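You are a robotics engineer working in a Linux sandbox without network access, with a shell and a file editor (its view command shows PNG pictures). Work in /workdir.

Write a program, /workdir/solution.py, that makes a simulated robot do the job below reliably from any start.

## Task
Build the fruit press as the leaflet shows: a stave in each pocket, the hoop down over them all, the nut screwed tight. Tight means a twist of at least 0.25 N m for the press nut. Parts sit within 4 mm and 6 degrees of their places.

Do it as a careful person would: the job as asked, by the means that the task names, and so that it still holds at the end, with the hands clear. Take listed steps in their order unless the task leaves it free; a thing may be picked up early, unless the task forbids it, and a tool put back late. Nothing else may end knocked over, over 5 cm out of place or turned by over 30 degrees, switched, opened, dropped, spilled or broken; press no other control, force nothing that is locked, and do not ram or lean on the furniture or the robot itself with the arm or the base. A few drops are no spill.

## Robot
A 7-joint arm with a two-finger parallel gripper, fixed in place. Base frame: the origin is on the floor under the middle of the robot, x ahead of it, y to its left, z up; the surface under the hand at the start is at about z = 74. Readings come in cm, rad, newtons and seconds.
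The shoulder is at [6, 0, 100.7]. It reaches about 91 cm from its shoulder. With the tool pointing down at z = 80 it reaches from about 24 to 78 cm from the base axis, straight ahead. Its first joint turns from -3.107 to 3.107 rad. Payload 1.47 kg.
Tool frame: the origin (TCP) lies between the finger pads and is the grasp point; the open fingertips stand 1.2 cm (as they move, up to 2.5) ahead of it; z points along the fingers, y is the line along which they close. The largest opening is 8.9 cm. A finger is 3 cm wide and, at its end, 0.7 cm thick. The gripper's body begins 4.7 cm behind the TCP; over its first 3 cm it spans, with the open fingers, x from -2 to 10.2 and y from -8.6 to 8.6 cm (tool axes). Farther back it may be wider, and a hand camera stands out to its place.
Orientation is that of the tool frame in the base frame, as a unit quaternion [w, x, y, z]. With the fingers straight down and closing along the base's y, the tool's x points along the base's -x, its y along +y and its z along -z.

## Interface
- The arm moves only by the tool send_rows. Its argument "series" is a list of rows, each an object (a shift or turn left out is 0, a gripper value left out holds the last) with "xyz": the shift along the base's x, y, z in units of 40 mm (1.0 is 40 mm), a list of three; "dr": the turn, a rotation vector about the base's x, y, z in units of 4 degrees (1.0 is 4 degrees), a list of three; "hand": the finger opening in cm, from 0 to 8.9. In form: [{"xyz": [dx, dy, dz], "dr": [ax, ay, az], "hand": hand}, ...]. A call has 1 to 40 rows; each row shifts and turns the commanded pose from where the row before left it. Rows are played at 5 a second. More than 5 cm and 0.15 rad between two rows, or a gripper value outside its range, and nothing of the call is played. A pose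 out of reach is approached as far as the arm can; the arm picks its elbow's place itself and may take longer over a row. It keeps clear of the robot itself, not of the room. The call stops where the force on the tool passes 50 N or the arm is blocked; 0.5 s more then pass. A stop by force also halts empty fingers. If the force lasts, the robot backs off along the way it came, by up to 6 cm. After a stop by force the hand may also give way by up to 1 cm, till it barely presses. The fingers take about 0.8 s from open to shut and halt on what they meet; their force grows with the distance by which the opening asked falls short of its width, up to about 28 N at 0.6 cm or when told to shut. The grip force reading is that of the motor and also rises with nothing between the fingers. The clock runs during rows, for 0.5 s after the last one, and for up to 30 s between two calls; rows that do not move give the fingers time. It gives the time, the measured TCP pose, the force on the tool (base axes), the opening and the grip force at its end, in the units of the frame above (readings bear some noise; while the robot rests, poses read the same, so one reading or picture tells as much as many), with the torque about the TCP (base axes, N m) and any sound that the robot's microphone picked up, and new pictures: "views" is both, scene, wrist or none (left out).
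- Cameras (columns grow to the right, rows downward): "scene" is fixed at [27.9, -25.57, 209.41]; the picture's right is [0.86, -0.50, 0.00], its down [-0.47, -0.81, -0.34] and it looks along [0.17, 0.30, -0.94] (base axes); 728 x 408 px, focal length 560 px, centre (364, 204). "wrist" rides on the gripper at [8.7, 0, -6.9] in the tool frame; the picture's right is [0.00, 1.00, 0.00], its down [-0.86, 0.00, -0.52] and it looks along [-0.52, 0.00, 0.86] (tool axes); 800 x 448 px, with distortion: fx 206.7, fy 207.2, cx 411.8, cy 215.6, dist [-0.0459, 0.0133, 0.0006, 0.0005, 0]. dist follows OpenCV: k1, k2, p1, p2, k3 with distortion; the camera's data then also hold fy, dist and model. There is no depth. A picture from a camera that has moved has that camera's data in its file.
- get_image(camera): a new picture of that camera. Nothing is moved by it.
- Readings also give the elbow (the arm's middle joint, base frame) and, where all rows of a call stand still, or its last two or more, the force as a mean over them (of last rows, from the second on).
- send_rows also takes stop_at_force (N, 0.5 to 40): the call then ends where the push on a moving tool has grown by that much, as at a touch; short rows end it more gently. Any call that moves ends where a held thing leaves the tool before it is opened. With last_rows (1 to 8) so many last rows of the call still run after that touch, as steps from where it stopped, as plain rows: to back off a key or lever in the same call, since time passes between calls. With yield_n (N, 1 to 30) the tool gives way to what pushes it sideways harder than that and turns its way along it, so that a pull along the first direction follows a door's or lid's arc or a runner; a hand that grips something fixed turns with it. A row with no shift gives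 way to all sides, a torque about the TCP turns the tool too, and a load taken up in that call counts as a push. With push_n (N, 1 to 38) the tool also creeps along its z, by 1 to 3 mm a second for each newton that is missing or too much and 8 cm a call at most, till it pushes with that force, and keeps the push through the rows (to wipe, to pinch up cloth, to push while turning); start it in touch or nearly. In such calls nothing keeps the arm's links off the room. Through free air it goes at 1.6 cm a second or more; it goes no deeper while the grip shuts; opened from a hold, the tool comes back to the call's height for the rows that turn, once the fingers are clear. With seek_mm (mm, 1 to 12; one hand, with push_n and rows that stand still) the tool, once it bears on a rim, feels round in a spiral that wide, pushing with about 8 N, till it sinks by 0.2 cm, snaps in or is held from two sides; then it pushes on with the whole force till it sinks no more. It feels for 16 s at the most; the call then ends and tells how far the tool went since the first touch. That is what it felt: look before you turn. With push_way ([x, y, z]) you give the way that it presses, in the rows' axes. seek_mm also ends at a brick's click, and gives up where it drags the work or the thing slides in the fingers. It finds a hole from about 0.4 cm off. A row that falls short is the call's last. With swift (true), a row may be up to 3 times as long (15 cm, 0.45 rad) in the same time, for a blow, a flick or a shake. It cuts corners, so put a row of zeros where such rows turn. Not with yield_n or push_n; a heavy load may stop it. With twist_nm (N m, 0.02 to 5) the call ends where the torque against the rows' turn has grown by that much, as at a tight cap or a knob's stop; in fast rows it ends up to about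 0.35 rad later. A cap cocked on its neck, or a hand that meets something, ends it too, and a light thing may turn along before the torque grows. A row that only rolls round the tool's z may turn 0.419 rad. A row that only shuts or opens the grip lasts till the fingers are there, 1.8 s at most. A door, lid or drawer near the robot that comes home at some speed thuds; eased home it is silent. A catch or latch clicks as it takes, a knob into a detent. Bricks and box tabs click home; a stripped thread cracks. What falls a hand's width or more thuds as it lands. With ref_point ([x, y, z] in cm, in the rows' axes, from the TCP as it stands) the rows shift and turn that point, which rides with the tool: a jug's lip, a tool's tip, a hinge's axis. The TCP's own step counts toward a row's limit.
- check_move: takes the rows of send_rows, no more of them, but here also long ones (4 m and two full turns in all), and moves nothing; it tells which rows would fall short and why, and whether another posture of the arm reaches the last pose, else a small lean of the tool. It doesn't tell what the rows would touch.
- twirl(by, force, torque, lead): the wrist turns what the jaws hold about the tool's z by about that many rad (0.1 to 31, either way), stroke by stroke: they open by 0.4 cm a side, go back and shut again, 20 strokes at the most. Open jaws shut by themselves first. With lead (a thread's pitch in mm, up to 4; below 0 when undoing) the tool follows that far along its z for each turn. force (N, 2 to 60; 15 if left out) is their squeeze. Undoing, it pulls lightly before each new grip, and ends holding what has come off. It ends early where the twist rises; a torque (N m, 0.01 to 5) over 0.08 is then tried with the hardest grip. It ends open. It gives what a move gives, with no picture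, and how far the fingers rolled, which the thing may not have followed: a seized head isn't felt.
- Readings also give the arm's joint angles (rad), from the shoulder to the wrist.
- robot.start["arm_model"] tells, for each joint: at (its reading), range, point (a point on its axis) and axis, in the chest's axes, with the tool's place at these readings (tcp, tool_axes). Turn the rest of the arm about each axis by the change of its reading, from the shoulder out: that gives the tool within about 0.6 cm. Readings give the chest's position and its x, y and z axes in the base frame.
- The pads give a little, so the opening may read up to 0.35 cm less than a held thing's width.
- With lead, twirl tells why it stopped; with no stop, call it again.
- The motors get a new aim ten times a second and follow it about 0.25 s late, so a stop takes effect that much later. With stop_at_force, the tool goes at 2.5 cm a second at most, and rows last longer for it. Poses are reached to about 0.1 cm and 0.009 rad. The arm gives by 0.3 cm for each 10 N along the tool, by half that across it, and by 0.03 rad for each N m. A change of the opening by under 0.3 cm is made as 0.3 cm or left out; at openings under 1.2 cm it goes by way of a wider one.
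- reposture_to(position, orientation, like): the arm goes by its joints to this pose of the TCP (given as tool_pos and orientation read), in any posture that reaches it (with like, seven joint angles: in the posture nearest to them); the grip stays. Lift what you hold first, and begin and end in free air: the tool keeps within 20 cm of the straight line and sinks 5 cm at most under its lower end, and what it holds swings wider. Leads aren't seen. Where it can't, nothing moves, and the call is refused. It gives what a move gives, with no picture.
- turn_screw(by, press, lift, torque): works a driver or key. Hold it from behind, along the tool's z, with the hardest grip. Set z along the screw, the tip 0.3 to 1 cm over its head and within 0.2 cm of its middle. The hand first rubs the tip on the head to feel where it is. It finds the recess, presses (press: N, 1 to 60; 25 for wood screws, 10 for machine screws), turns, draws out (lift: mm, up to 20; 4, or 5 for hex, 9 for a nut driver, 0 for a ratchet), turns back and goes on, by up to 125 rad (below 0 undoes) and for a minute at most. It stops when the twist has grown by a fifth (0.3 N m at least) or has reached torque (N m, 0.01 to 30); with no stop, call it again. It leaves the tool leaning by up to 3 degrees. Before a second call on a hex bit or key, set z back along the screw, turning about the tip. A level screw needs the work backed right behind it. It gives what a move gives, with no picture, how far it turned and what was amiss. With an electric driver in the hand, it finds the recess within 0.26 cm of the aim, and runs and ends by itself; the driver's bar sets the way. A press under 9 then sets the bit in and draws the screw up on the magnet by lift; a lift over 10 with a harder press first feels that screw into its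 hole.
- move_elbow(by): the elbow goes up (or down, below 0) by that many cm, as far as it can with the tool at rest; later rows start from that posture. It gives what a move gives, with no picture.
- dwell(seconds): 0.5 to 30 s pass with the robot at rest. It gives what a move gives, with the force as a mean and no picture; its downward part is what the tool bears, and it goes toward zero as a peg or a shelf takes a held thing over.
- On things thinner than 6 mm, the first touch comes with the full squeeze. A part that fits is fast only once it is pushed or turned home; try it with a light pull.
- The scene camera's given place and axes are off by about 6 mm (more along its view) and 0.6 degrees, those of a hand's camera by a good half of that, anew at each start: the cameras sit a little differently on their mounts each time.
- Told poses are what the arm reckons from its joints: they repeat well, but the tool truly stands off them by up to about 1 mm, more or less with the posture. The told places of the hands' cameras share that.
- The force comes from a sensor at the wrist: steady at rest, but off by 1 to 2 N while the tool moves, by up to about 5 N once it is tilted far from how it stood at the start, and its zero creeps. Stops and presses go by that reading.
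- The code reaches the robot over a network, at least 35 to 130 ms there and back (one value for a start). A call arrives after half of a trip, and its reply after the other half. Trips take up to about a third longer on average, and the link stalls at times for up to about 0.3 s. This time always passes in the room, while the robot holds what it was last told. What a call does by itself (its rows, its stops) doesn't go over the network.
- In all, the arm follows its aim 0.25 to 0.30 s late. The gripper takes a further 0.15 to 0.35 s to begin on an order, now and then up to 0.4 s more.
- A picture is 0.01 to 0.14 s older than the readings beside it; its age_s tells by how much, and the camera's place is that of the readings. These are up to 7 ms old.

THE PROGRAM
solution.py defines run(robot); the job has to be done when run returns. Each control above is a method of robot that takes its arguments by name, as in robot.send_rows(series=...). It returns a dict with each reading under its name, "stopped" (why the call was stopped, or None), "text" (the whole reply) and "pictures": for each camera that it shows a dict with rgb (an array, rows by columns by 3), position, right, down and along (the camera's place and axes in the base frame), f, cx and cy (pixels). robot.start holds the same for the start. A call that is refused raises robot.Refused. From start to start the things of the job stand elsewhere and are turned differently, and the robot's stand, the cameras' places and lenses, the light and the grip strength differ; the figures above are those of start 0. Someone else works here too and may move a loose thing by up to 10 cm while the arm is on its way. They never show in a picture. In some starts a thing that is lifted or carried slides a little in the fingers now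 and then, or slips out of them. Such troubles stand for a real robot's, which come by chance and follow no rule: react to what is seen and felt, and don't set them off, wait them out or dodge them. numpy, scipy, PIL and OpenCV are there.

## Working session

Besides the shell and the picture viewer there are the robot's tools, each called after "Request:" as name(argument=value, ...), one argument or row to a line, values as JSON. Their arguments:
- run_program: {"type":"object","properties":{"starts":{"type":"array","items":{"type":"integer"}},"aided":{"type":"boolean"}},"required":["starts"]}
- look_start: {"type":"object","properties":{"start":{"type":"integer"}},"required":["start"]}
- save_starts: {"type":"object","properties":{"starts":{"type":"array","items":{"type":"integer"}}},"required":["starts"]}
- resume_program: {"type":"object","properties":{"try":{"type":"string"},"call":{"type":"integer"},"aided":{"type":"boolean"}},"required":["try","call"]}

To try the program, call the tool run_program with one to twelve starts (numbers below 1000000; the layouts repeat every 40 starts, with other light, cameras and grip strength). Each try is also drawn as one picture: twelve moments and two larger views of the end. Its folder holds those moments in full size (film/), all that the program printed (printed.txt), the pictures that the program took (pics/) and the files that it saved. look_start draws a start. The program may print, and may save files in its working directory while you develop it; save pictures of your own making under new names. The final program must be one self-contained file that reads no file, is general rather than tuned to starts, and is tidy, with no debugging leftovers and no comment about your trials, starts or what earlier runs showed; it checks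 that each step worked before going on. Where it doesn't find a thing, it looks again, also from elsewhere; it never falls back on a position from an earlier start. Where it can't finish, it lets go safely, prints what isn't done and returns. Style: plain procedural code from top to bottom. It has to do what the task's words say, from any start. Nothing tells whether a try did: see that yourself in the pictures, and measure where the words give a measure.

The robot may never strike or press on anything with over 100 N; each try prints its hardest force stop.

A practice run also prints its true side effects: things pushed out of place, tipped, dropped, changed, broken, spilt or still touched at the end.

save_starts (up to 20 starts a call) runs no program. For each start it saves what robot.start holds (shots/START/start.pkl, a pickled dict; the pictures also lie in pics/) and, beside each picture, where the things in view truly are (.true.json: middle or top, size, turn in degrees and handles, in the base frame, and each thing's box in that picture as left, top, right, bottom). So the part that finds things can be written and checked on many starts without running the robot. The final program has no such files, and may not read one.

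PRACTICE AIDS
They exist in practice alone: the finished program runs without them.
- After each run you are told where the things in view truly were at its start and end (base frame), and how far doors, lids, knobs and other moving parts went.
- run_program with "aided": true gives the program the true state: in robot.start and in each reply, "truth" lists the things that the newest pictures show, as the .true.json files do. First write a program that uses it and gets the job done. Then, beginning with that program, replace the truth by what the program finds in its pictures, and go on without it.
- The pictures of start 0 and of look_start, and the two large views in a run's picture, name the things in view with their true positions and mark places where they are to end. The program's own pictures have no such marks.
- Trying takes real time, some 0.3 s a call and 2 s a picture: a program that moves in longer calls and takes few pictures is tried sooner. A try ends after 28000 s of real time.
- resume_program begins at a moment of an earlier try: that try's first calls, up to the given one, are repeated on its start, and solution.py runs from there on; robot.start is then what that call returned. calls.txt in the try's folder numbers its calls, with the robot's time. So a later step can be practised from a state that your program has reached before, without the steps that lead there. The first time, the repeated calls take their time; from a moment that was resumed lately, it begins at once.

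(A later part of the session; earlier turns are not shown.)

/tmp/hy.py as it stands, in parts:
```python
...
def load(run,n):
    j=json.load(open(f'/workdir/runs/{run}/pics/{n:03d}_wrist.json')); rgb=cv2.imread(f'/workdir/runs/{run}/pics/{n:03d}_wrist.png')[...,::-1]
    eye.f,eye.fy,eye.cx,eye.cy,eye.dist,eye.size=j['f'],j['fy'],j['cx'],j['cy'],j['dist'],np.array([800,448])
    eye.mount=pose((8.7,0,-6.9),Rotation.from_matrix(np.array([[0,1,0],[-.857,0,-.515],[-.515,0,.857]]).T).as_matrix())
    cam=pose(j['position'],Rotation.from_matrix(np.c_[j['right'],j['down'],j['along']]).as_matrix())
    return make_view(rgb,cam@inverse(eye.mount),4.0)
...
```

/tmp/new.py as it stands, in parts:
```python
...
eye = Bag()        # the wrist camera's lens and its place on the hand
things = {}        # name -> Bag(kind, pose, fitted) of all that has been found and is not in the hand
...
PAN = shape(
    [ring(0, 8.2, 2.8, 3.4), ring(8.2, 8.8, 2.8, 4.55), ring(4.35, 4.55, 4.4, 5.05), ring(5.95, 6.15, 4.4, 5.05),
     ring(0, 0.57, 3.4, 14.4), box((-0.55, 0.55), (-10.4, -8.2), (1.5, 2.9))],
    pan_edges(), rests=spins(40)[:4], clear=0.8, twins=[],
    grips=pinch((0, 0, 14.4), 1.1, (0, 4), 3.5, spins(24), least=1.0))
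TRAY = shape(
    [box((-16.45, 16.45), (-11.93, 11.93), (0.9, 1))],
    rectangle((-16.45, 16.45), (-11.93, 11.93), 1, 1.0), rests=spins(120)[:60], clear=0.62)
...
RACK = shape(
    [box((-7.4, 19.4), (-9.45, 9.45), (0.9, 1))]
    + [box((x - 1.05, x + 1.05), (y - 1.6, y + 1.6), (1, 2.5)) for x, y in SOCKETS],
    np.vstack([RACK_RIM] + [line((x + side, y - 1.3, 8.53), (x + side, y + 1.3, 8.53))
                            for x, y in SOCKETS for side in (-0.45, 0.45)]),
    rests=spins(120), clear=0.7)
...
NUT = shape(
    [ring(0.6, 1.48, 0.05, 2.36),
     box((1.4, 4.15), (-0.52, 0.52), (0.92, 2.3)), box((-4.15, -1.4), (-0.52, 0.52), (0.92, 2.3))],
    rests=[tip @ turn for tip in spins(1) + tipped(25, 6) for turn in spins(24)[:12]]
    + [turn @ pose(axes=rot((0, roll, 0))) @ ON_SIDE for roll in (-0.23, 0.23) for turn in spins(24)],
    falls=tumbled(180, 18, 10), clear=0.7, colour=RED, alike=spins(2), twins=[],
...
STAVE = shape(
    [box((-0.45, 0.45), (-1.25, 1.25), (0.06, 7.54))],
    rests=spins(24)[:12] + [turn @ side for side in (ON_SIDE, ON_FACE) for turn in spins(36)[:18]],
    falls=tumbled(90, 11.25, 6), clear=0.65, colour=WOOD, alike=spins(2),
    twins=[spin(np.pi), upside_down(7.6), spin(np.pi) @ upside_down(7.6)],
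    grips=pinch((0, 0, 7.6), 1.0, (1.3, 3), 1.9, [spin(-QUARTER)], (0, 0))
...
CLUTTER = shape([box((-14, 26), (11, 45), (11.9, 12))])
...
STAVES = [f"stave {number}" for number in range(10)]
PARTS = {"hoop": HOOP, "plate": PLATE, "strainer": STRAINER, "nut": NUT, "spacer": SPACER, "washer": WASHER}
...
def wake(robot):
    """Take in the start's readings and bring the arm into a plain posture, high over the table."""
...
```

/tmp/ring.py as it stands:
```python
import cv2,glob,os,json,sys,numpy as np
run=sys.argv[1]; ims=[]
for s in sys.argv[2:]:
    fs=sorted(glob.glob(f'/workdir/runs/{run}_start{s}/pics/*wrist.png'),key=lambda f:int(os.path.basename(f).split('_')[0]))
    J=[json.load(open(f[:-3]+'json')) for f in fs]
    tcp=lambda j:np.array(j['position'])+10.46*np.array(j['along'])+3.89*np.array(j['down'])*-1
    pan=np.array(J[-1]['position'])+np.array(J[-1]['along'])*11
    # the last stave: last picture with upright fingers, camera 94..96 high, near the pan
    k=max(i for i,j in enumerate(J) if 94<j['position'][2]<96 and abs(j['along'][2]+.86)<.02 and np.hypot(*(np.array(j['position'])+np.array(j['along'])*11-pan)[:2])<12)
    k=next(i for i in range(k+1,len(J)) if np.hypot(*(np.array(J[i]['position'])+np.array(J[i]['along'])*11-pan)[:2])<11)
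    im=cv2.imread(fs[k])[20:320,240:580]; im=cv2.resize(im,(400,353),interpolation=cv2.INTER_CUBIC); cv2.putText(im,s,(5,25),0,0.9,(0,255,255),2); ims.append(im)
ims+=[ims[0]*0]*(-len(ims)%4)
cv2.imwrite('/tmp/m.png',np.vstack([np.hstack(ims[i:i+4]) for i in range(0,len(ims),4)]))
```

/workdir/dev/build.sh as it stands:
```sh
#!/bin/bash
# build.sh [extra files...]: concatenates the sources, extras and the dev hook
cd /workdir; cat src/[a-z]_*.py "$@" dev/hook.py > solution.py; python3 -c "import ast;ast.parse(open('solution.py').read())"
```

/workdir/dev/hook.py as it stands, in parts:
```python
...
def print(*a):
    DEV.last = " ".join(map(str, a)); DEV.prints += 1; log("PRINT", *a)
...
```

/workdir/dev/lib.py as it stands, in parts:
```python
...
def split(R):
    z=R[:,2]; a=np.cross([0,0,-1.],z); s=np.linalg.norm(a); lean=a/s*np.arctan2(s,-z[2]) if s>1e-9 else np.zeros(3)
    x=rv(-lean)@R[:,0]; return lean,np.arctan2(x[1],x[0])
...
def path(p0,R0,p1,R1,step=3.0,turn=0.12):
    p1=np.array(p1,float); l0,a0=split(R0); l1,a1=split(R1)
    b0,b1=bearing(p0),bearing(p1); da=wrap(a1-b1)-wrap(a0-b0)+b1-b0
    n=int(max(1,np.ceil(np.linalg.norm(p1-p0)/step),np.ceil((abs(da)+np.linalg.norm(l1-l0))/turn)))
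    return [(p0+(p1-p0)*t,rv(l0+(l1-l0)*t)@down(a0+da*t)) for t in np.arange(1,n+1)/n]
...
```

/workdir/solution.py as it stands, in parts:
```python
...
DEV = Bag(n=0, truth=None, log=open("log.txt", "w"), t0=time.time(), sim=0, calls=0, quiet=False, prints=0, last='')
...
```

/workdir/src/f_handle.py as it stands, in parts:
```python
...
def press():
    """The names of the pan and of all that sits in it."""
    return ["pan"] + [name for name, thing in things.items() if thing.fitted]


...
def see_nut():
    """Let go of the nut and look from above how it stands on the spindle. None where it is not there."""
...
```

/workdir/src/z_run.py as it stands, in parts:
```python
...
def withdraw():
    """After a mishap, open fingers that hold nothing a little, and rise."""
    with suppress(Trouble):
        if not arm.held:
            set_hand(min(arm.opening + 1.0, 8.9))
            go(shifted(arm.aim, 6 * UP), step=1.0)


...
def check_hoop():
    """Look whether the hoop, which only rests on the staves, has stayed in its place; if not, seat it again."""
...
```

```bash
cd /workdir; python3 - <<'EOF'
import pickle,numpy as np
r=pickle.load(open('runs/047_start809/v077.pkl','rb'))
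th={k:v.tolist() for k,v in r['things'].items()}
s='''
def run(robot):
    robot.start["pictures"] = robot._r.get_image(camera="wrist")["pictures"]
    global play, reposture
    p, q = play, reposture
    play = reposture = lambda *a, **k: None
    wake(robot)
    play, reposture = p, q
    eye.mount = np.array(%r)
    K = dict(PARTS, pan=PAN, rack=RACK, tray=TRAY, clutter=CLUTTER)
    for n, p in %r.items():
        things[n] = Bag(kind=K.get(n, STAVE), pose=np.array(p), fitted=n in PARTS or n in STAVES, views=[])
    things["nut"] = Bag(kind=NUT, pose=see_nut(), fitted=True, views=[])
    check_hoop()
    print("done", len(press()))
    withdraw()
'''%(r['eye']['mount'].tolist(),th)
open('/tmp/res809.py','w').write(s)
EOF
dev/build.sh /tmp/res809.py; tail -4 runs/042_start809/calls.txt
```

```text
580 1285.1 s send_rows
581 1285.2 s get_image
582 1286.5 s send_rows
583 1289.0 s send_rows
```

Request:
resume_program(
  try="042_start809",
  call=581,
)

```text
start 809: the program ran to its end; ended at 1344 s after 32 calls; force stops 0; side effects: none; picture: runs/048_start809/film.png
truly, at the start (base frame, cm): press pan middle [54.6, 30.3, 81.3], turned -133.0 degrees; stave middle [21.9, 49.5, 78.8], turned 35.0 degrees; stave middle [25.6, 52.1, 78.8], turned 35.0 degrees; stave middle [29.3, 54.7, 78.8], turned 35.0 degrees; stave middle [25.6, 44.3, 78.8], turned 35.0 degrees; stave middle [29.3, 46.9, 78.8], turned 35.0 degrees; stave middle [33.0, 49.5, 78.8], turned 35.0 degrees; stave middle [29.3, 39.0, 78.8], turned 35.0 degrees; stave middle [33.0, 41.6, 78.8], turned 35.0 degrees; stave middle [36.7, 44.2, 78.8], turned 35.0 degrees; stave middle [36.7, 52.0, 78.8], turned 35.0 degrees; basket hoop middle [81.2, 18.1, 75.9], turned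 -46.0 degrees; strainer disc middle [68.9, 12.5, 75.7], turned -46.0 degrees; pressing plate middle [77.4, 3.8, 77.1], turned -46.0 degrees; spacer block middle [58.2, 11.4, 76.2], turned 67.0 degrees; thrust washer middle [87.7, 6.5, 75.4], turned 137.0 degrees
truly, at the end (base frame, cm): press pan middle [54.6, 30.3, 81.3], turned -133.0 degrees; stave middle [50.1, 28.8, 81.2], turned 11.0 degrees; stave middle [50.5, 32.0, 81.2], turned -25.0 degrees; stave middle [52.7, 34.3, 81.2], turned -61.0 degrees; stave middle [55.8, 34.9, 81.2], turned -97.0 degrees; stave middle [58.7, 33.5, 81.2], turned -133.0 degrees; stave middle [60.3, 30.8, 81.2], turned 11.0 degrees; stave middle [57.8, 25.2, 81.2], turned -61.0 degrees; stave middle [54.6, 24.6, 81.2], turned -97.0 degrees; stave middle [59.9, 27.6, 81.2], turned -25.0 degrees; basket hoop middle [55.2, 29.7, 84.3], turned -133.0 degrees; pressing plate middle [55.2, 29.7, 80.9], turned -13.0 degrees; spacer block middle [55.2, 29.7, 84.6], turned -169.0 degrees; thrust washer middle [55.2, 29.8, 86.6], turned 169.0 degrees; press nut middle [55.2, 29.8, 88.2], turned 99.0 degrees; press parts board middle [76.1, 10.3, 74.5], turned -46.0 degrees
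done 17 | prints 2 sim 1343.7 calls 31 pics 7 real 535
```

```bash
cd /workdir; cat src/[a-z]_*.py > solution.py; cp solution.py /tmp/sol.py; cp solution.py /tmp/final_E.py; python3 /tmp/lint.py; awk 'length>120' solution.py; grep -c "DEV\|pickle" solution.py
```

```text
unused ['run']
dups []
go unused set() undefined {'hand', 'step'} shadows set()
travel unused set() undefined {'hand'} shadows set()
1876 Counter({120: 3})
33 []
0
```

Request:
run_program(
  starts=[1209,1266,1308,1350,1392,1435,1477,1499,1538,1565,1606,1676],
)

```text
start 1209: the program ran to its end; ended at 1299 s after 595 calls; force stops 0; side effects: none; picture: runs/049_start1209/film.png
truly, at the start (base frame, cm): press pan middle [54.6, 30.3, 81.3], turned -133.0 degrees; stave middle [21.9, 49.5, 78.8], turned 35.0 degrees; stave middle [25.6, 52.1, 78.8], turned 35.0 degrees; stave middle [29.3, 54.7, 78.8], turned 35.0 degrees; stave middle [25.6, 44.3, 78.8], turned 35.0 degrees; stave middle [29.3, 46.9, 78.8], turned 35.0 degrees; stave middle [33.0, 49.5, 78.8], turned 35.0 degrees; stave middle [29.3, 39.0, 78.8], turned 35.0 degrees; stave middle [33.0, 41.6, 78.8], turned 35.0 degrees; stave middle [36.7, 44.2, 78.8], turned 35.0 degrees; stave middle [36.7, 52.0, 78.8], turned 35.0 degrees; basket hoop middle [81.2, 18.1, 75.9], turned -46.0 degrees; strainer disc middle [68.9, 12.5, 75.7], turned -46.0 degrees; pressing plate middle [77.4, 3.8, 77.1], turned -46.0 degrees; spacer block middle [58.2, 11.4, 76.2], turned 67.0 degrees; thrust washer middle [87.7, 6.5, 75.4], turned 137.0 degrees
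truly, at the end (base frame, cm): press pan middle [54.6, 30.3, 81.3], turned -133.0 degrees; stave middle [50.1, 28.7, 81.2], turned 11.0 degrees; stave middle [50.5, 31.9, 81.2], turned -25.0 degrees; stave middle [57.8, 25.2, 81.2], turned -61.0 degrees; stave middle [54.6, 24.6, 81.2], turned -97.0 degrees; stave middle [51.7, 25.9, 81.2], turned -133.0 degrees; stave middle [59.9, 27.5, 81.2], turned -25.0 degrees; basket hoop middle [55.2, 29.8, 84.3], turned 47.0 degrees; pressing plate middle [55.2, 29.7, 80.9], turned -13.0 degrees; spacer block middle [55.2, 29.7, 84.6], turned -159.0 degrees; thrust washer middle [55.2, 29.7, 86.6], turned 168.0 degrees; press nut middle [55.2, 29.7, 88.2], turned 94.0 degrees; press leaflet middle [78.2, 55.4, 87.3], turned -43.0 degrees; press parts board middle [76.1, 10.3, 74.5], turned -46.0 degrees; stave board middle [34.2, 50.3, 75.3], turned -55.0 degrees
The press is built.

start 1266: the program ran to its end; ended at 1314 s after 588 calls; force stops 0; side effects: none; picture: runs/049_start1266/film.png
truly, at the start (base frame, cm): press pan middle [51.0, 29.0, 81.3], turned 51.0 degrees; stave middle [20.5, 49.1, 78.8], turned 43.0 degrees; stave middle [23.8, 52.2, 78.8], turned 43.0 degrees; stave middle [27.1, 55.2, 78.8], turned 43.0 degrees; stave middle [24.9, 44.4, 78.8], turned 43.0 degrees; stave middle [28.2, 47.5, 78.8], turned 43.0 degrees; stave middle [31.4, 50.6, 78.8], turned 43.0 degrees; stave middle [29.2, 39.7, 78.8], turned 43.0 degrees; stave middle [32.5, 42.8, 78.8], turned 43.0 degrees; stave middle [35.8, 45.9, 78.8], turned 43.0 degrees; stave middle [34.7, 53.6, 78.8], turned 43.0 degrees; basket hoop middle [85.3, 11.8, 75.9], turned 121.0 degrees; strainer disc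 middle [63.1, 9.4, 75.7], turned -121.0 degrees; pressing plate middle [73.8, 0.1, 77.1], turned -45.0 degrees; spacer block middle [53.2, 0.8, 76.3], turned -135.0 degrees; thrust washer middle [61.6, -1.3, 75.4], turned -45.0 degrees
truly, at the end (base frame, cm): press pan middle [51.0, 29.1, 81.3], turned 50.0 degrees; stave middle [55.5, 30.9, 81.2], turned 14.0 degrees; stave middle [55.3, 27.7, 81.2], turned -22.0 degrees; stave middle [53.2, 25.2, 81.2], turned -58.0 degrees; stave middle [50.1, 24.4, 81.2], turned -93.0 degrees; stave middle [45.4, 28.2, 81.2], turned 14.0 degrees; stave middle [45.6, 31.5, 81.2], turned -22.0 degrees; stave middle [47.7, 34.0, 81.2], turned -58.0 degrees; stave middle [53.7, 33.6, 81.2], turned -130.0 degrees; stave middle [47.1, 25.5, 81.2], turned -130.0 degrees; basket hoop middle [50.4, 29.6, 84.3], turned -130.0 degrees; pressing plate middle [50.4, 29.6, 80.9], turned -10.0 degrees; spacer block middle [50.4, 29.5, 84.6], turned -38.0 degrees; thrust washer middle [50.4, 29.6, 86.6], turned -11.0 degrees; press nut middle [50.4, 29.6, 88.2], turned 100.0 degrees; press leaflet middle [73.5, 50.6, 87.3], turned -49.0 degrees
The press is built.

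start 1308: the program ran to its end; ended at 1272 s after 592 calls; force stops 0; side effects: none; picture: runs/049_start1308/film.png
truly, at the start (base frame, cm): press pan middle [61.1, 22.5, 81.3], turned -105.0 degrees; stave middle [25.7, 37.2, 78.8], turned 48.0 degrees; stave middle [28.7, 40.6, 78.8], turned 48.0 degrees; stave middle [31.6, 44.0, 78.8], turned 48.0 degrees; stave middle [30.4, 33.0, 78.8], turned 48.0 degrees; stave middle [33.4, 36.3, 78.8], turned 48.0 degrees; stave middle [36.4, 39.7, 78.8], turned 48.0 degrees; stave middle [35.2, 28.7, 78.8], turned 48.0 degrees; stave middle [38.2, 32.1, 78.8], turned 48.0 degrees; stave middle [41.2, 35.5, 78.8], turned 48.0 degrees; stave middle [39.4, 43.1, 78.8], turned 48.0 degrees; basket hoop middle [92.3, 8.0, 75.9], turned 40.0 degrees; strainer disc middle [73.1, 2.2, 75.7], turned -46.0 degrees; pressing plate middle [81.6, -6.6, 77.1], turned -46.0 degrees; spacer block middle [61.3, -2.9, 76.6], turned -55.0 degrees; thrust washer middle [69.4, -7.8, 75.4], turned -46.0 degrees
truly, at the end (base frame, cm): press pan middle [61.1, 22.6, 81.3], turned -105.0 degrees; stave middle [57.9, 19.0, 81.2], turned -141.0 degrees; stave middle [56.7, 22.1, 81.2], turned 3.0 degrees; stave middle [57.5, 25.2, 81.2], turned -33.0 degrees; stave middle [66.2, 19.5, 81.2], turned 147.0 degrees; stave middle [63.8, 17.5, 81.2], turned 111.0 degrees; stave middle [60.6, 17.3, 81.2], turned 75.0 degrees; basket hoop middle [61.9, 22.4, 84.3], turned 75.0 degrees; pressing plate middle [61.9, 22.4, 80.9], turned -30.0 degrees; spacer block middle [61.9, 22.3, 84.6], turned -38.0 degrees; thrust washer middle [61.9, 22.4, 86.6], turned -31.0 degrees; press nut middle [61.9, 22.4, 88.2],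 turned 89.0 degrees; press leaflet middle [82.5, 41.1, 87.3], turned -49.0 degrees; press parts board middle [80.3, 0.0, 74.5], turned -46.0 degrees; stave board middle [37.4, 40.8, 75.3], turned -42.0 degrees
The press is built.

start 1350: the program ran to its end; ended at 1573 s after 724 calls; force stops 0; side effects: none; picture: runs/049_start1350/film.png
truly, at the start (base frame, cm): press pan middle [40.0, -31.7, 81.3], turned -33.0 degrees; stave middle [35.7, 4.7, 78.8], turned -6.0 degrees; stave middle [40.2, 4.2, 78.8], turned -6.0 degrees; stave middle [44.7, 3.8, 78.8], turned -6.0 degrees; stave middle [35.1, -1.7, 78.8], turned -6.0 degrees; stave middle [39.6, -2.1, 78.8], turned -6.0 degrees; stave middle [44.1, -2.6, 78.8], turned -6.0 degrees; stave middle [34.5, -8.1, 78.8], turned -6.0 degrees; stave middle [39.0, -8.5, 78.8], turned -6.0 degrees; stave middle [43.4, -8.9, 78.8], turned -6.0 degrees; stave middle [48.5, -3.0, 78.8], turned -6.0 degrees; basket hoop middle [54.9, -59.7, 75.9], turned -85.0 degrees; strainer disc middle [41.9, -56.2, 75.7], turned -85.0 degrees; pressing plate middle [43.0, -68.4, 77.1], turned -85.0 degrees; spacer block middle [32.2, -54.8, 76.6], turned -85.0 degrees; thrust washer middle [33.3, -62.6, 75.4], turned 59.0 degrees
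truly, at the end (base frame, cm): press pan middle [40.0, -31.7, 81.3], turned -33.0 degrees; stave middle [39.0, -36.1, 81.2], turned -105.0 degrees; stave middle [36.4, -34.3, 81.2], turned -141.0 degrees; stave middle [35.3, -31.3, 81.2], turned -177.0 degrees; stave middle [38.6, -26.2, 81.2], turned -70.0 degrees; stave middle [41.8, -26.1, 81.2], turned -105.0 degrees; stave middle [36.1, -28.2, 81.2], turned 147.0 degrees; basket hoop middle [40.4, -31.1, 84.3], turned -33.0 degrees; pressing plate middle [40.4, -31.1, 80.9], turned -69.0 degrees; spacer block middle [40.4, -31.0, 84.6], turned -74.0 degrees; thrust washer middle [40.5, -31.1, 86.6], turned 86.0 degrees; press nut middle [40.4, -31.1, 88.2], turned 18.0 degrees; stave board middle [45.7, -2.7, 75.3], turned -96.0 degrees; press leaflet middle [75.4, -27.0, 87.3], turned -89.0 degrees; press parts board middle [46.1, -62.5, 74.5], turned -85.0 degrees
stave 9: it slipped out of the fingers
stave 9: it slipped out of the fingers
The press is built.

start 1392: the program ran to its end; ended at 1275 s after 578 calls; force stops 0; side effects: none; picture: runs/049_start1392/film.png
truly, at the start (base frame, cm): press pan middle [52.5, -16.8, 81.3], turned -98.0 degrees; stave middle [36.0, 18.9, 78.8], turned -3.0 degrees; stave middle [40.5, 18.7, 78.8], turned -3.0 degrees; stave middle [45.0, 18.4, 78.8], turned -3.0 degrees; stave middle [35.6, 12.5, 78.8], turned -3.0 degrees; stave middle [40.1, 12.3, 78.8], turned -3.0 degrees; stave middle [44.6, 12.0, 78.8], turned -3.0 degrees; stave middle [35.2, 6.1, 78.8], turned -3.0 degrees; stave middle [39.7, 5.9, 78.8], turned -3.0 degrees; stave middle [44.2, 5.6, 78.8], turned -3.0 degrees; stave middle [49.1, 11.7, 78.8], turned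 -3.0 degrees; basket hoop middle [59.9, -54.1, 75.9], turned -63.0 degrees; strainer disc middle [44.4, -38.4, 75.7], turned -178.0 degrees; pressing plate middle [57.6, -36.4, 77.1], turned -79.0 degrees; spacer block middle [32.7, -39.6, 76.6], turned -88.0 degrees; thrust washer middle [38.3, -53.5, 75.4], turned -154.0 degrees
truly, at the end (base frame, cm): press pan middle [52.5, -16.8, 81.3], turned -98.0 degrees; stave middle [49.7, -20.6, 81.2], turned -134.0 degrees; stave middle [48.2, -17.9, 81.2], turned -170.0 degrees; stave middle [48.6, -14.6, 81.2], turned -26.0 degrees; stave middle [50.8, -12.3, 81.2], turned -62.0 degrees; stave middle [54.0, -11.8, 81.2], turned -98.0 degrees; stave middle [55.7, -21.4, 81.2], turned -62.0 degrees; stave middle [52.6, -22.1, 81.2], turned -98.0 degrees; stave middle [58.0, -19.2, 81.2], turned -25.0 degrees; basket hoop middle [53.3, -16.9, 84.3], turned 82.0 degrees; pressing plate middle [53.3, -16.9, 80.9], turned -67.0 degrees; spacer block middle [53.3, -16.9, 84.6], turned -52.0 degrees; thrust washer middle [53.2, -16.9, 86.6], turned -118.0 degrees; press nut middle [53.3, -16.9, 88.2], turned -134.0 degrees; press leaflet middle [79.3, -20.4, 87.3], turned -90.0 degrees; stave board middle [46.0, 11.9, 75.3], turned -93.0 degrees
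The press is built.

start 1435: the program ran to its end; ended at 1367 s after 616 calls; force stops 0; side effects: none; picture: runs/049_start1435/film.png
truly, at the start (base frame, cm): press pan middle [43.9, 20.7, 81.3], turned -76.0 degrees; stave middle [15.2, 36.0, 78.8], turned 49.0 degrees; stave middle [18.2, 39.4, 78.8], turned 49.0 degrees; stave middle [21.1, 42.8, 78.8], turned 49.0 degrees; stave middle [20.0, 31.8, 78.8], turned 49.0 degrees; stave middle [23.0, 35.2, 78.8], turned 49.0 degrees; stave middle [26.0, 38.6, 78.8], turned 49.0 degrees; stave middle [24.9, 27.6, 78.8], turned 49.0 degrees; stave middle [27.8, 31.0, 78.8], turned 49.0 degrees; stave middle [30.8, 34.4, 78.8], turned 49.0 degrees; stave middle [28.9, 42.0, 78.8], turned 49.0 degrees; basket hoop middle [81.5, 7.5, 75.9], turned 12.0 degrees; strainer disc middle [61.3, 3.4, 75.7], turned 30.0 degrees; pressing plate middle [72.6, -8.8, 77.1], turned -113.0 degrees; spacer block middle [49.0, 1.3, 76.4], turned 164.0 degrees; thrust washer middle [70.6, 19.7, 75.4], turned 1.0 degrees
truly, at the end (base frame, cm): press pan middle [46.9, 29.4, 81.3], turned -75.0 degrees; stave middle [45.8, 24.8, 81.2], turned -111.0 degrees; stave middle [43.3, 26.8, 81.2], turned 33.0 degrees; stave middle [42.5, 29.9, 81.2], turned -3.0 degrees; stave middle [43.7, 32.9, 81.2], turned -39.0 degrees; stave middle [46.4, 34.7, 81.2], turned -75.0 degrees; stave middle [52.0, 32.4, 81.2], turned 32.0 degrees; stave middle [51.7, 26.4, 81.2], turned -39.0 degrees; stave middle [49.0, 24.6, 81.2], turned -75.0 degrees; stave middle [52.8, 29.3, 81.2], turned -3.0 degrees; basket hoop middle [47.7, 29.7, 84.3], turned 104.0 degrees; pressing plate middle [47.7, 29.7, 80.9], turned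 -71.0 degrees; spacer block middle [47.6, 29.6, 84.6], turned 125.0 degrees; thrust washer middle [47.6, 29.7, 86.6], turned 16.0 degrees; press nut middle [47.6, 29.6, 88.2], turned 101.0 degrees; press leaflet middle [61.7, 49.7, 87.3], turned -40.0 degrees
strainer: it slipped out of the fingers
The press is built.

start 1477: the program ran to its end; ended at 1465 s after 663 calls; force stops 0; side effects: none; picture: runs/049_start1477/film.png
truly, at the start (base frame, cm): press pan middle [46.1, 23.7, 81.3], turned -48.0 degrees; stave middle [14.0, 36.7, 78.8], turned 42.0 degrees; stave middle [17.4, 39.7, 78.8], turned 42.0 degrees; stave middle [20.7, 42.7, 78.8], turned 42.0 degrees; stave middle [18.3, 31.9, 78.8], turned 42.0 degrees; stave middle [21.7, 34.9, 78.8], turned 42.0 degrees; stave middle [25.0, 37.9, 78.8], turned 42.0 degrees; stave middle [22.6, 27.1, 78.8], turned 42.0 degrees; stave middle [25.9, 30.1, 78.8], turned 42.0 degrees; stave middle [29.3, 33.1, 78.8], turned 42.0 degrees; stave middle [28.4, 40.9, 78.8], turned 42.0 degrees; basket hoop middle [81.1, 8.8, 75.9], turned 139.0 degrees; strainer disc middle [62.4, 3.7, 75.7], turned -43.0 degrees; pressing plate middle [71.3, -4.6, 77.1], turned -43.0 degrees; spacer block middle [51.9, -2.5, 76.6], turned 67.0 degrees; thrust washer middle [58.6, -11.1, 75.1], turned -131.0 degrees
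truly, at the end (base frame, cm): press pan middle [46.1, 23.7, 81.3], turned -48.0 degrees; stave middle [47.3, 19.1, 81.2], turned -83.0 degrees; stave middle [44.1, 19.7, 81.2], turned -119.0 degrees; stave middle [41.9, 22.1, 81.2], turned 24.0 degrees; stave middle [41.6, 25.3, 81.2], turned -12.0 degrees; stave middle [43.2, 28.0, 81.2], turned -48.0 degrees; stave middle [51.4, 26.3, 81.2], turned 24.0 degrees; stave middle [51.8, 23.1, 81.2], turned -12.0 degrees; stave middle [50.2, 20.4, 81.2], turned -47.0 degrees; stave middle [49.3, 28.7, 81.2], turned -120.0 degrees; basket hoop middle [46.7, 24.2, 84.3], turned 132.0 degrees; pressing plate middle [46.6, 24.2, 80.9], turned -18.0 degrees; spacer block middle [46.7, 24.1, 84.6], turned 96.0 degrees; thrust washer middle [46.7, 24.2, 86.6], turned 104.0 degrees; press nut middle [46.7, 24.2, 88.2], turned -87.0 degrees; stave board middle [26.1, 38.9, 75.3], turned -48.0 degrees
stave 9: it has swung round in the fingers
stave 9: it has swung round in the fingers
stave 9: it slipped out of the fingers
The press is built.

start 1499: the program ran to its end; ended at 1312 s after 598 calls; force stops 0; side effects: none; picture: runs/049_start1499/film.png
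truly, at the start (base frame, cm): press pan middle [56.6, 35.8, 81.3], turned -113.0 degrees; stave middle [19.8, 43.4, 78.8], turned 44.0 degrees; stave middle [23.0, 46.5, 78.8], turned 44.0 degrees; stave middle [26.2, 49.7, 78.8], turned 44.0 degrees; stave middle [24.2, 38.8, 78.8], turned 44.0 degrees; stave middle [27.5, 41.9, 78.8], turned 44.0 degrees; stave middle [30.7, 45.1, 78.8], turned 44.0 degrees; stave middle [28.7, 34.2, 78.8], turned 44.0 degrees; stave middle [31.9, 37.3, 78.8], turned 44.0 degrees; stave middle [35.2, 40.5, 78.8], turned 44.0 degrees; stave middle [33.9, 48.2, 78.8], turned 44.0 degrees; basket hoop middle [87.4, 15.8, 75.9], turned 63.0 degrees; strainer disc middle [64.6, 15.3, 75.7], turned 134.0 degrees; pressing plate middle [77.3, 3.6, 77.1], turned -45.0 degrees; spacer block middle [55.0, 8.5, 76.1], turned 96.0 degrees; thrust washer middle [65.1, 2.2, 75.4], turned -45.0 degrees
truly, at the end (base frame, cm): press pan middle [50.3, 34.5, 81.3], turned -113.0 degrees; stave middle [46.6, 31.5, 81.2], turned 31.0 degrees; stave middle [45.8, 34.6, 81.2], turned -5.0 degrees; stave middle [47.1, 37.6, 81.2], turned -41.0 degrees; stave middle [49.8, 39.2, 81.2], turned -77.0 degrees; stave middle [53.0, 39.0, 81.2], turned -113.0 degrees; stave middle [55.5, 36.9, 81.2], turned 31.0 degrees; stave middle [52.3, 29.2, 81.2], turned -76.0 degrees; stave middle [49.0, 29.4, 81.2], turned -113.0 degrees; stave middle [55.0, 30.9, 81.2], turned -40.0 degrees; basket hoop middle [50.9, 34.3, 84.3], turned 67.0 degrees; pressing plate middle [51.0, 34.2, 80.9], turned -8.0 degrees; spacer block middle [51.0, 34.2, 84.6], turned -127.0 degrees; thrust washer middle [51.0, 34.1, 86.6], turned -6.0 degrees; press nut middle [51.0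, 34.2, 88.2], turned 82.0 degrees; stave board middle [31.8, 46.1, 75.3], turned -46.0 degrees
The press is built.

start 1538: the program ran to its end; ended at 1342 s after 597 calls; force stops 0; side effects: none; picture: runs/049_start1538/film.png
truly, at the start (base frame, cm): press pan middle [58.2, 28.2, 81.3], turned 166.0 degrees; stave middle [25.5, 45.3, 78.8], turned 35.0 degrees; stave middle [29.1, 47.9, 78.8], turned 35.0 degrees; stave middle [32.8, 50.5, 78.8], turned 35.0 degrees; stave middle [29.2, 40.1, 78.8], turned 35.0 degrees; stave middle [32.8, 42.7, 78.8], turned 35.0 degrees; stave middle [36.5, 45.3, 78.8], turned 35.0 degrees; stave middle [32.9, 34.9, 78.8], turned 35.0 degrees; stave middle [36.6, 37.5, 78.8], turned 35.0 degrees; stave middle [40.2, 40.1, 78.8], turned 35.0 degrees; stave middle [40.2, 47.9, 78.8], turned 35.0 degrees; basket hoop middle [92.5, 8.8, 75.9], turned 146.0 degrees; strainer disc middle [72.8, 12.9, 75.7], turned -76.0 degrees; pressing plate middle [84.1, -3.5, 77.1], turned -151.0 degrees; spacer block middle [67.2, 4.4, 76.6], turned 124.0 degrees; thrust washer middle [67.9, -4.2, 75.4], turned -46.0 degrees
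truly, at the end (base frame, cm): press pan middle [58.2, 28.2, 81.3], turned 166.0 degrees; stave middle [54.7, 31.4, 81.2], turned -50.0 degrees; stave middle [57.7, 32.6, 81.2], turned -86.0 degrees; stave middle [62.8, 29.4, 81.2], turned 22.0 degrees; stave middle [63.0, 26.1, 81.2], turned -15.0 degrees; stave middle [61.3, 23.4, 81.2], turned -50.0 degrees; stave middle [55.2, 23.1, 81.2], turned -122.0 degrees; stave middle [53.2, 25.5, 81.2], turned 22.0 degrees; stave middle [53.0, 28.8, 81.2], turned -14.0 degrees; stave middle [58.4, 22.2, 81.2], turned -86.0 degrees; basket hoop middle [57.9, 27.5, 84.3], turned 166.0 degrees; pressing plate middle [58.1, 27.4, 80.9], turned -127.0 degrees; spacer block middle [58.0, 27.4, 84.6], turned 155.0 degrees; thrust washer middle [58.1, 27.5, 86.6], turned -15.0 degrees; press nut middle [58.0, 27.4, 88.2], turned -85.0 degrees; press leaflet middle [74.0, 56.5, 87.3], turned -49.0 degrees
The press is built.

start 1565: the program ran to its end; ended at 1360 s after 636 calls; force stops 0; side effects: none; picture: runs/049_start1565/film.png
truly, at the start (base frame, cm): press pan middle [46.9, 26.6, 81.3], turned -136.0 degrees; stave middle [17.8, 39.5, 78.8], turned 58.0 degrees; stave middle [20.2, 43.3, 78.8], turned 58.0 degrees; stave middle [22.5, 47.1, 78.8], turned 58.0 degrees; stave middle [23.3, 36.1, 78.8], turned 58.0 degrees; stave middle [25.6, 40.0, 78.8], turned 58.0 degrees; stave middle [28.0, 43.8, 78.8], turned 58.0 degrees; stave middle [28.7, 32.8, 78.8], turned 58.0 degrees; stave middle [31.1, 36.6, 78.8], turned 58.0 degrees; stave middle [33.4, 40.4, 78.8], turned 58.0 degrees; stave middle [30.3, 47.6, 78.8], turned 58.0 degrees; basket hoop middle [83.2, 9.9, 75.9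], turned 141.0 degrees; strainer disc middle [61.6, 5.2, 75.7], turned -45.0 degrees; pressing plate middle [72.2, -4.2, 77.1], turned -171.0 degrees; spacer block middle [51.7, 1.1, 76.6], turned -36.0 degrees; thrust washer middle [54.6, -7.5, 75.0], turned -14.0 degrees
truly, at the end (base frame, cm): press pan middle [46.9, 26.6, 81.3], turned -136.0 degrees; stave middle [42.9, 28.5, 81.2], turned -28.0 degrees; stave middle [45.2, 30.7, 81.2], turned -64.0 degrees; stave middle [42.3, 25.3, 81.2], turned 8.0 degrees; stave middle [52.6, 26.8, 81.2], turned 8.0 degrees; stave middle [52.1, 23.6, 81.2], turned -28.0 degrees; stave middle [51.2, 29.7, 81.2], turned -136.0 degrees; stave middle [46.6, 20.9, 81.2], turned 80.0 degrees; stave middle [43.8, 22.4, 81.2], turned 44.0 degrees; stave middle [49.8, 21.4, 81.2], turned 116.0 degrees; basket hoop middle [47.5, 26.1, 84.3], turned -135.0 degrees; pressing plate middle [47.4, 26.0, 80.9], turned -139.0 degrees; spacer block middle [47.5, 26.1, 84.6], turned -7.0 degrees; thrust washer middle [47.5, 26.0, 86.6], turned -121.0 degrees; press nut middle [47.5, 26.1, 88.2], turned 96.0 degrees; press leaflet middle [71.1, 45.7, 87.3], turned -34.0 degrees
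strainer: the fingers missed it
The press is built.

start 1606: the program ran to its end; ended at 1338 s after 632 calls; force stops 0; side effects: none; picture: runs/049_start1606/film.png
truly, at the start (base frame, cm): press pan middle [58.4, 18.3, 81.3], turned 31.0 degrees; stave middle [35.3, 38.8, 78.8], turned 44.0 degrees; stave middle [38.5, 41.9, 78.8], turned 44.0 degrees; stave middle [41.8, 45.0, 78.8], turned 44.0 degrees; stave middle [39.7, 34.2, 78.8], turned 44.0 degrees; stave middle [42.9, 37.3, 78.8], turned 44.0 degrees; stave middle [46.2, 40.4, 78.8], turned 44.0 degrees; stave middle [44.1, 29.6, 78.8], turned 44.0 degrees; stave middle [47.3, 32.7, 78.8], turned 44.0 degrees; stave middle [50.6, 35.8, 78.8], turned 44.0 degrees; stave middle [49.5, 43.5, 78.8], turned 44.0 degrees; basket hoop middle [91.6, 7.1, 75.9], turned -43.0 degrees; strainer disc middle [79.7, 1.0, 75.7], turned -43.0 degrees; pressing plate middle [88.6, -7.3, 77.1], turned -43.0 degrees; spacer block middle [68.8, -0.1, 76.1], turned -117.0 degrees; thrust washer middle [74.6, -6.3, 75.4], turned 41.0 degrees
truly, at the end (base frame, cm): press pan middle [58.4, 18.3, 81.3], turned 31.0 degrees; stave middle [61.9, 15.6, 81.2], turned -41.0 degrees; stave middle [59.2, 13.9, 81.2], turned -77.0 degrees; stave middle [52.8, 19.4, 81.2], turned -6.0 degrees; stave middle [54.1, 22.4, 81.2], turned -41.0 degrees; stave middle [53.5, 16.3, 81.2], turned -149.0 degrees; stave middle [62.5, 21.6, 81.2], turned 31.0 degrees; stave middle [55.9, 14.2, 81.2], turned -113.0 degrees; basket hoop middle [57.9, 18.9, 84.3], turned 31.0 degrees; pressing plate middle [58.1, 19.0, 80.9], turned -28.0 degrees; spacer block middle [57.9, 18.9, 84.6], turned 3.0 degrees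; thrust washer middle [58.0, 19.0, 86.6], turned 58.0 degrees; press nut middle [58.0, 19.0, 88.2], turned -98.0 degrees; stave board middle [47.3, 41.4, 75.3], turned -47.0 degrees; press leaflet middle [79.3, 46.3, 87.3], turned -48.0 degrees; press parts board middle [87.0, -0.8, 74.5], turned -43.0 degrees
The press is built.

start 1676: the program ran to its end; ended at 1372 s after 578 calls; force stops 0; side effects: none; picture: runs/049_start1676/film.png
truly, at the start (base frame, cm): press pan middle [55.5, 28.5, 81.3], turned -36.0 degrees; stave middle [30.8, 46.9, 78.8], turned 52.0 degrees; stave middle [33.6, 50.4, 78.8], turned 52.0 degrees; stave middle [36.3, 54.0, 78.8], turned 52.0 degrees; stave middle [35.9, 43.0, 78.8], turned 52.0 degrees; stave middle [38.6, 46.5, 78.8], turned 52.0 degrees; stave middle [41.4, 50.1, 78.8], turned 52.0 degrees; stave middle [41.0, 39.1, 78.8], turned 52.0 degrees; stave middle [43.7, 42.6, 78.8], turned 52.0 degrees; stave middle [46.5, 46.2, 78.8], turned 52.0 degrees; stave middle [44.1, 53.7, 78.8], turned 52.0 degrees; basket hoop middle [84.9, 21.2, 75.9], turned -45.0 degrees; strainer disc middle [72.7, 15.7, 75.7], turned -45.0 degrees; pressing plate middle [80.0, 7.6, 77.1], turned 42.0 degrees; spacer block middle [64.3, 10.5, 76.6], turned -45.0 degrees; thrust washer middle [65.7, 3.7, 75.2], turned -35.0 degrees
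truly, at the end (base frame, cm): press pan middle [55.5, 28.5, 81.3], turned -36.0 degrees; stave middle [51.7, 26.1, 81.2], turned -144.0 degrees; stave middle [54.3, 24.2, 81.2], turned -108.0 degrees; stave middle [57.5, 24.2, 81.2], turned -72.0 degrees; stave middle [51.8, 32.2, 81.2], turned -36.0 degrees; stave middle [60.2, 26.1, 81.2], turned 144.0 degrees; stave middle [61.2, 29.1, 81.2], turned 179.0 degrees; stave middle [50.7, 29.2, 81.2], turned 0.0 degrees; basket hoop middle [55.9, 29.1, 84.3], turned -36.0 degrees; pressing plate middle [56.0, 29.2, 80.9], turned 68.0 degrees; spacer block middle [55.9, 29.2, 84.6], turned -37.0 degrees; thrust washer middle [55.9, 29.1, 86.6], turned -134.0 degrees; press nut middle [56.0, 29.2, 88.2], turned -86.0 degrees; stave board middle [42.3, 51.3, 75.3], turned -38.0 degrees; press parts board middle [79.9, 13.5, 74.5], turned -45.0 degrees; press leaflet middle [81.6, 56.0, 87.3], turned -52.0 degrees
The press is built.
```

```bash
cd /workdir; cmp solution.py /tmp/final_E.py && echo same; S="1209 1266 1308 1350 1392 1435 1477 1499 1538 1565 1606 1676"; python3 /tmp/ring.py 049 $S; cp /tmp/m.png /tmp/rings.png; python3 - $S <<'EOF'
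import cv2,glob,os,sys,numpy as np
ims=[]
for s in sys.argv[1:]:
    fs=sorted(glob.glob(f'/workdir/runs/049_start{s}/pics/*wrist.png'),key=lambda f:int(os.path.basename(f).split('_')[0]))
    im=cv2.resize(cv2.imread(fs[-1])[50:310,265:560],(400,353),interpolation=cv2.INTER_CUBIC); cv2.putText(im,s,(5,25),0,0.9,(0,255,255),2); ims.append(im)
cv2.imwrite('/tmp/ends.png',np.vstack([np.hstack(ims[i:i+4]) for i in range(0,12,4)]))
EOF
for s in $S; do echo "$s: $(tr '\n' '|' < runs/049_start$s/printed.txt)"; done
```

```text
same
1209: The press is built.|
1266: The press is built.|
1308: The press is built.|
1350: stave 9: it slipped out of the fingers|stave 9: it slipped out of the fingers|The press is built.|
1392: The press is built.|
1435: strainer: it slipped out of the fingers|The press is built.|
1477: stave 9: it has swung round in the fingers|stave 9: it has swung round in the fingers|stave 9: it slipped out of the fingers|The press is built.|
1499: The press is built.|
1538: The press is built.|
1565: strainer: the fingers missed it|The press is built.|
1606: The press is built.|
1676: The press is built.|
```

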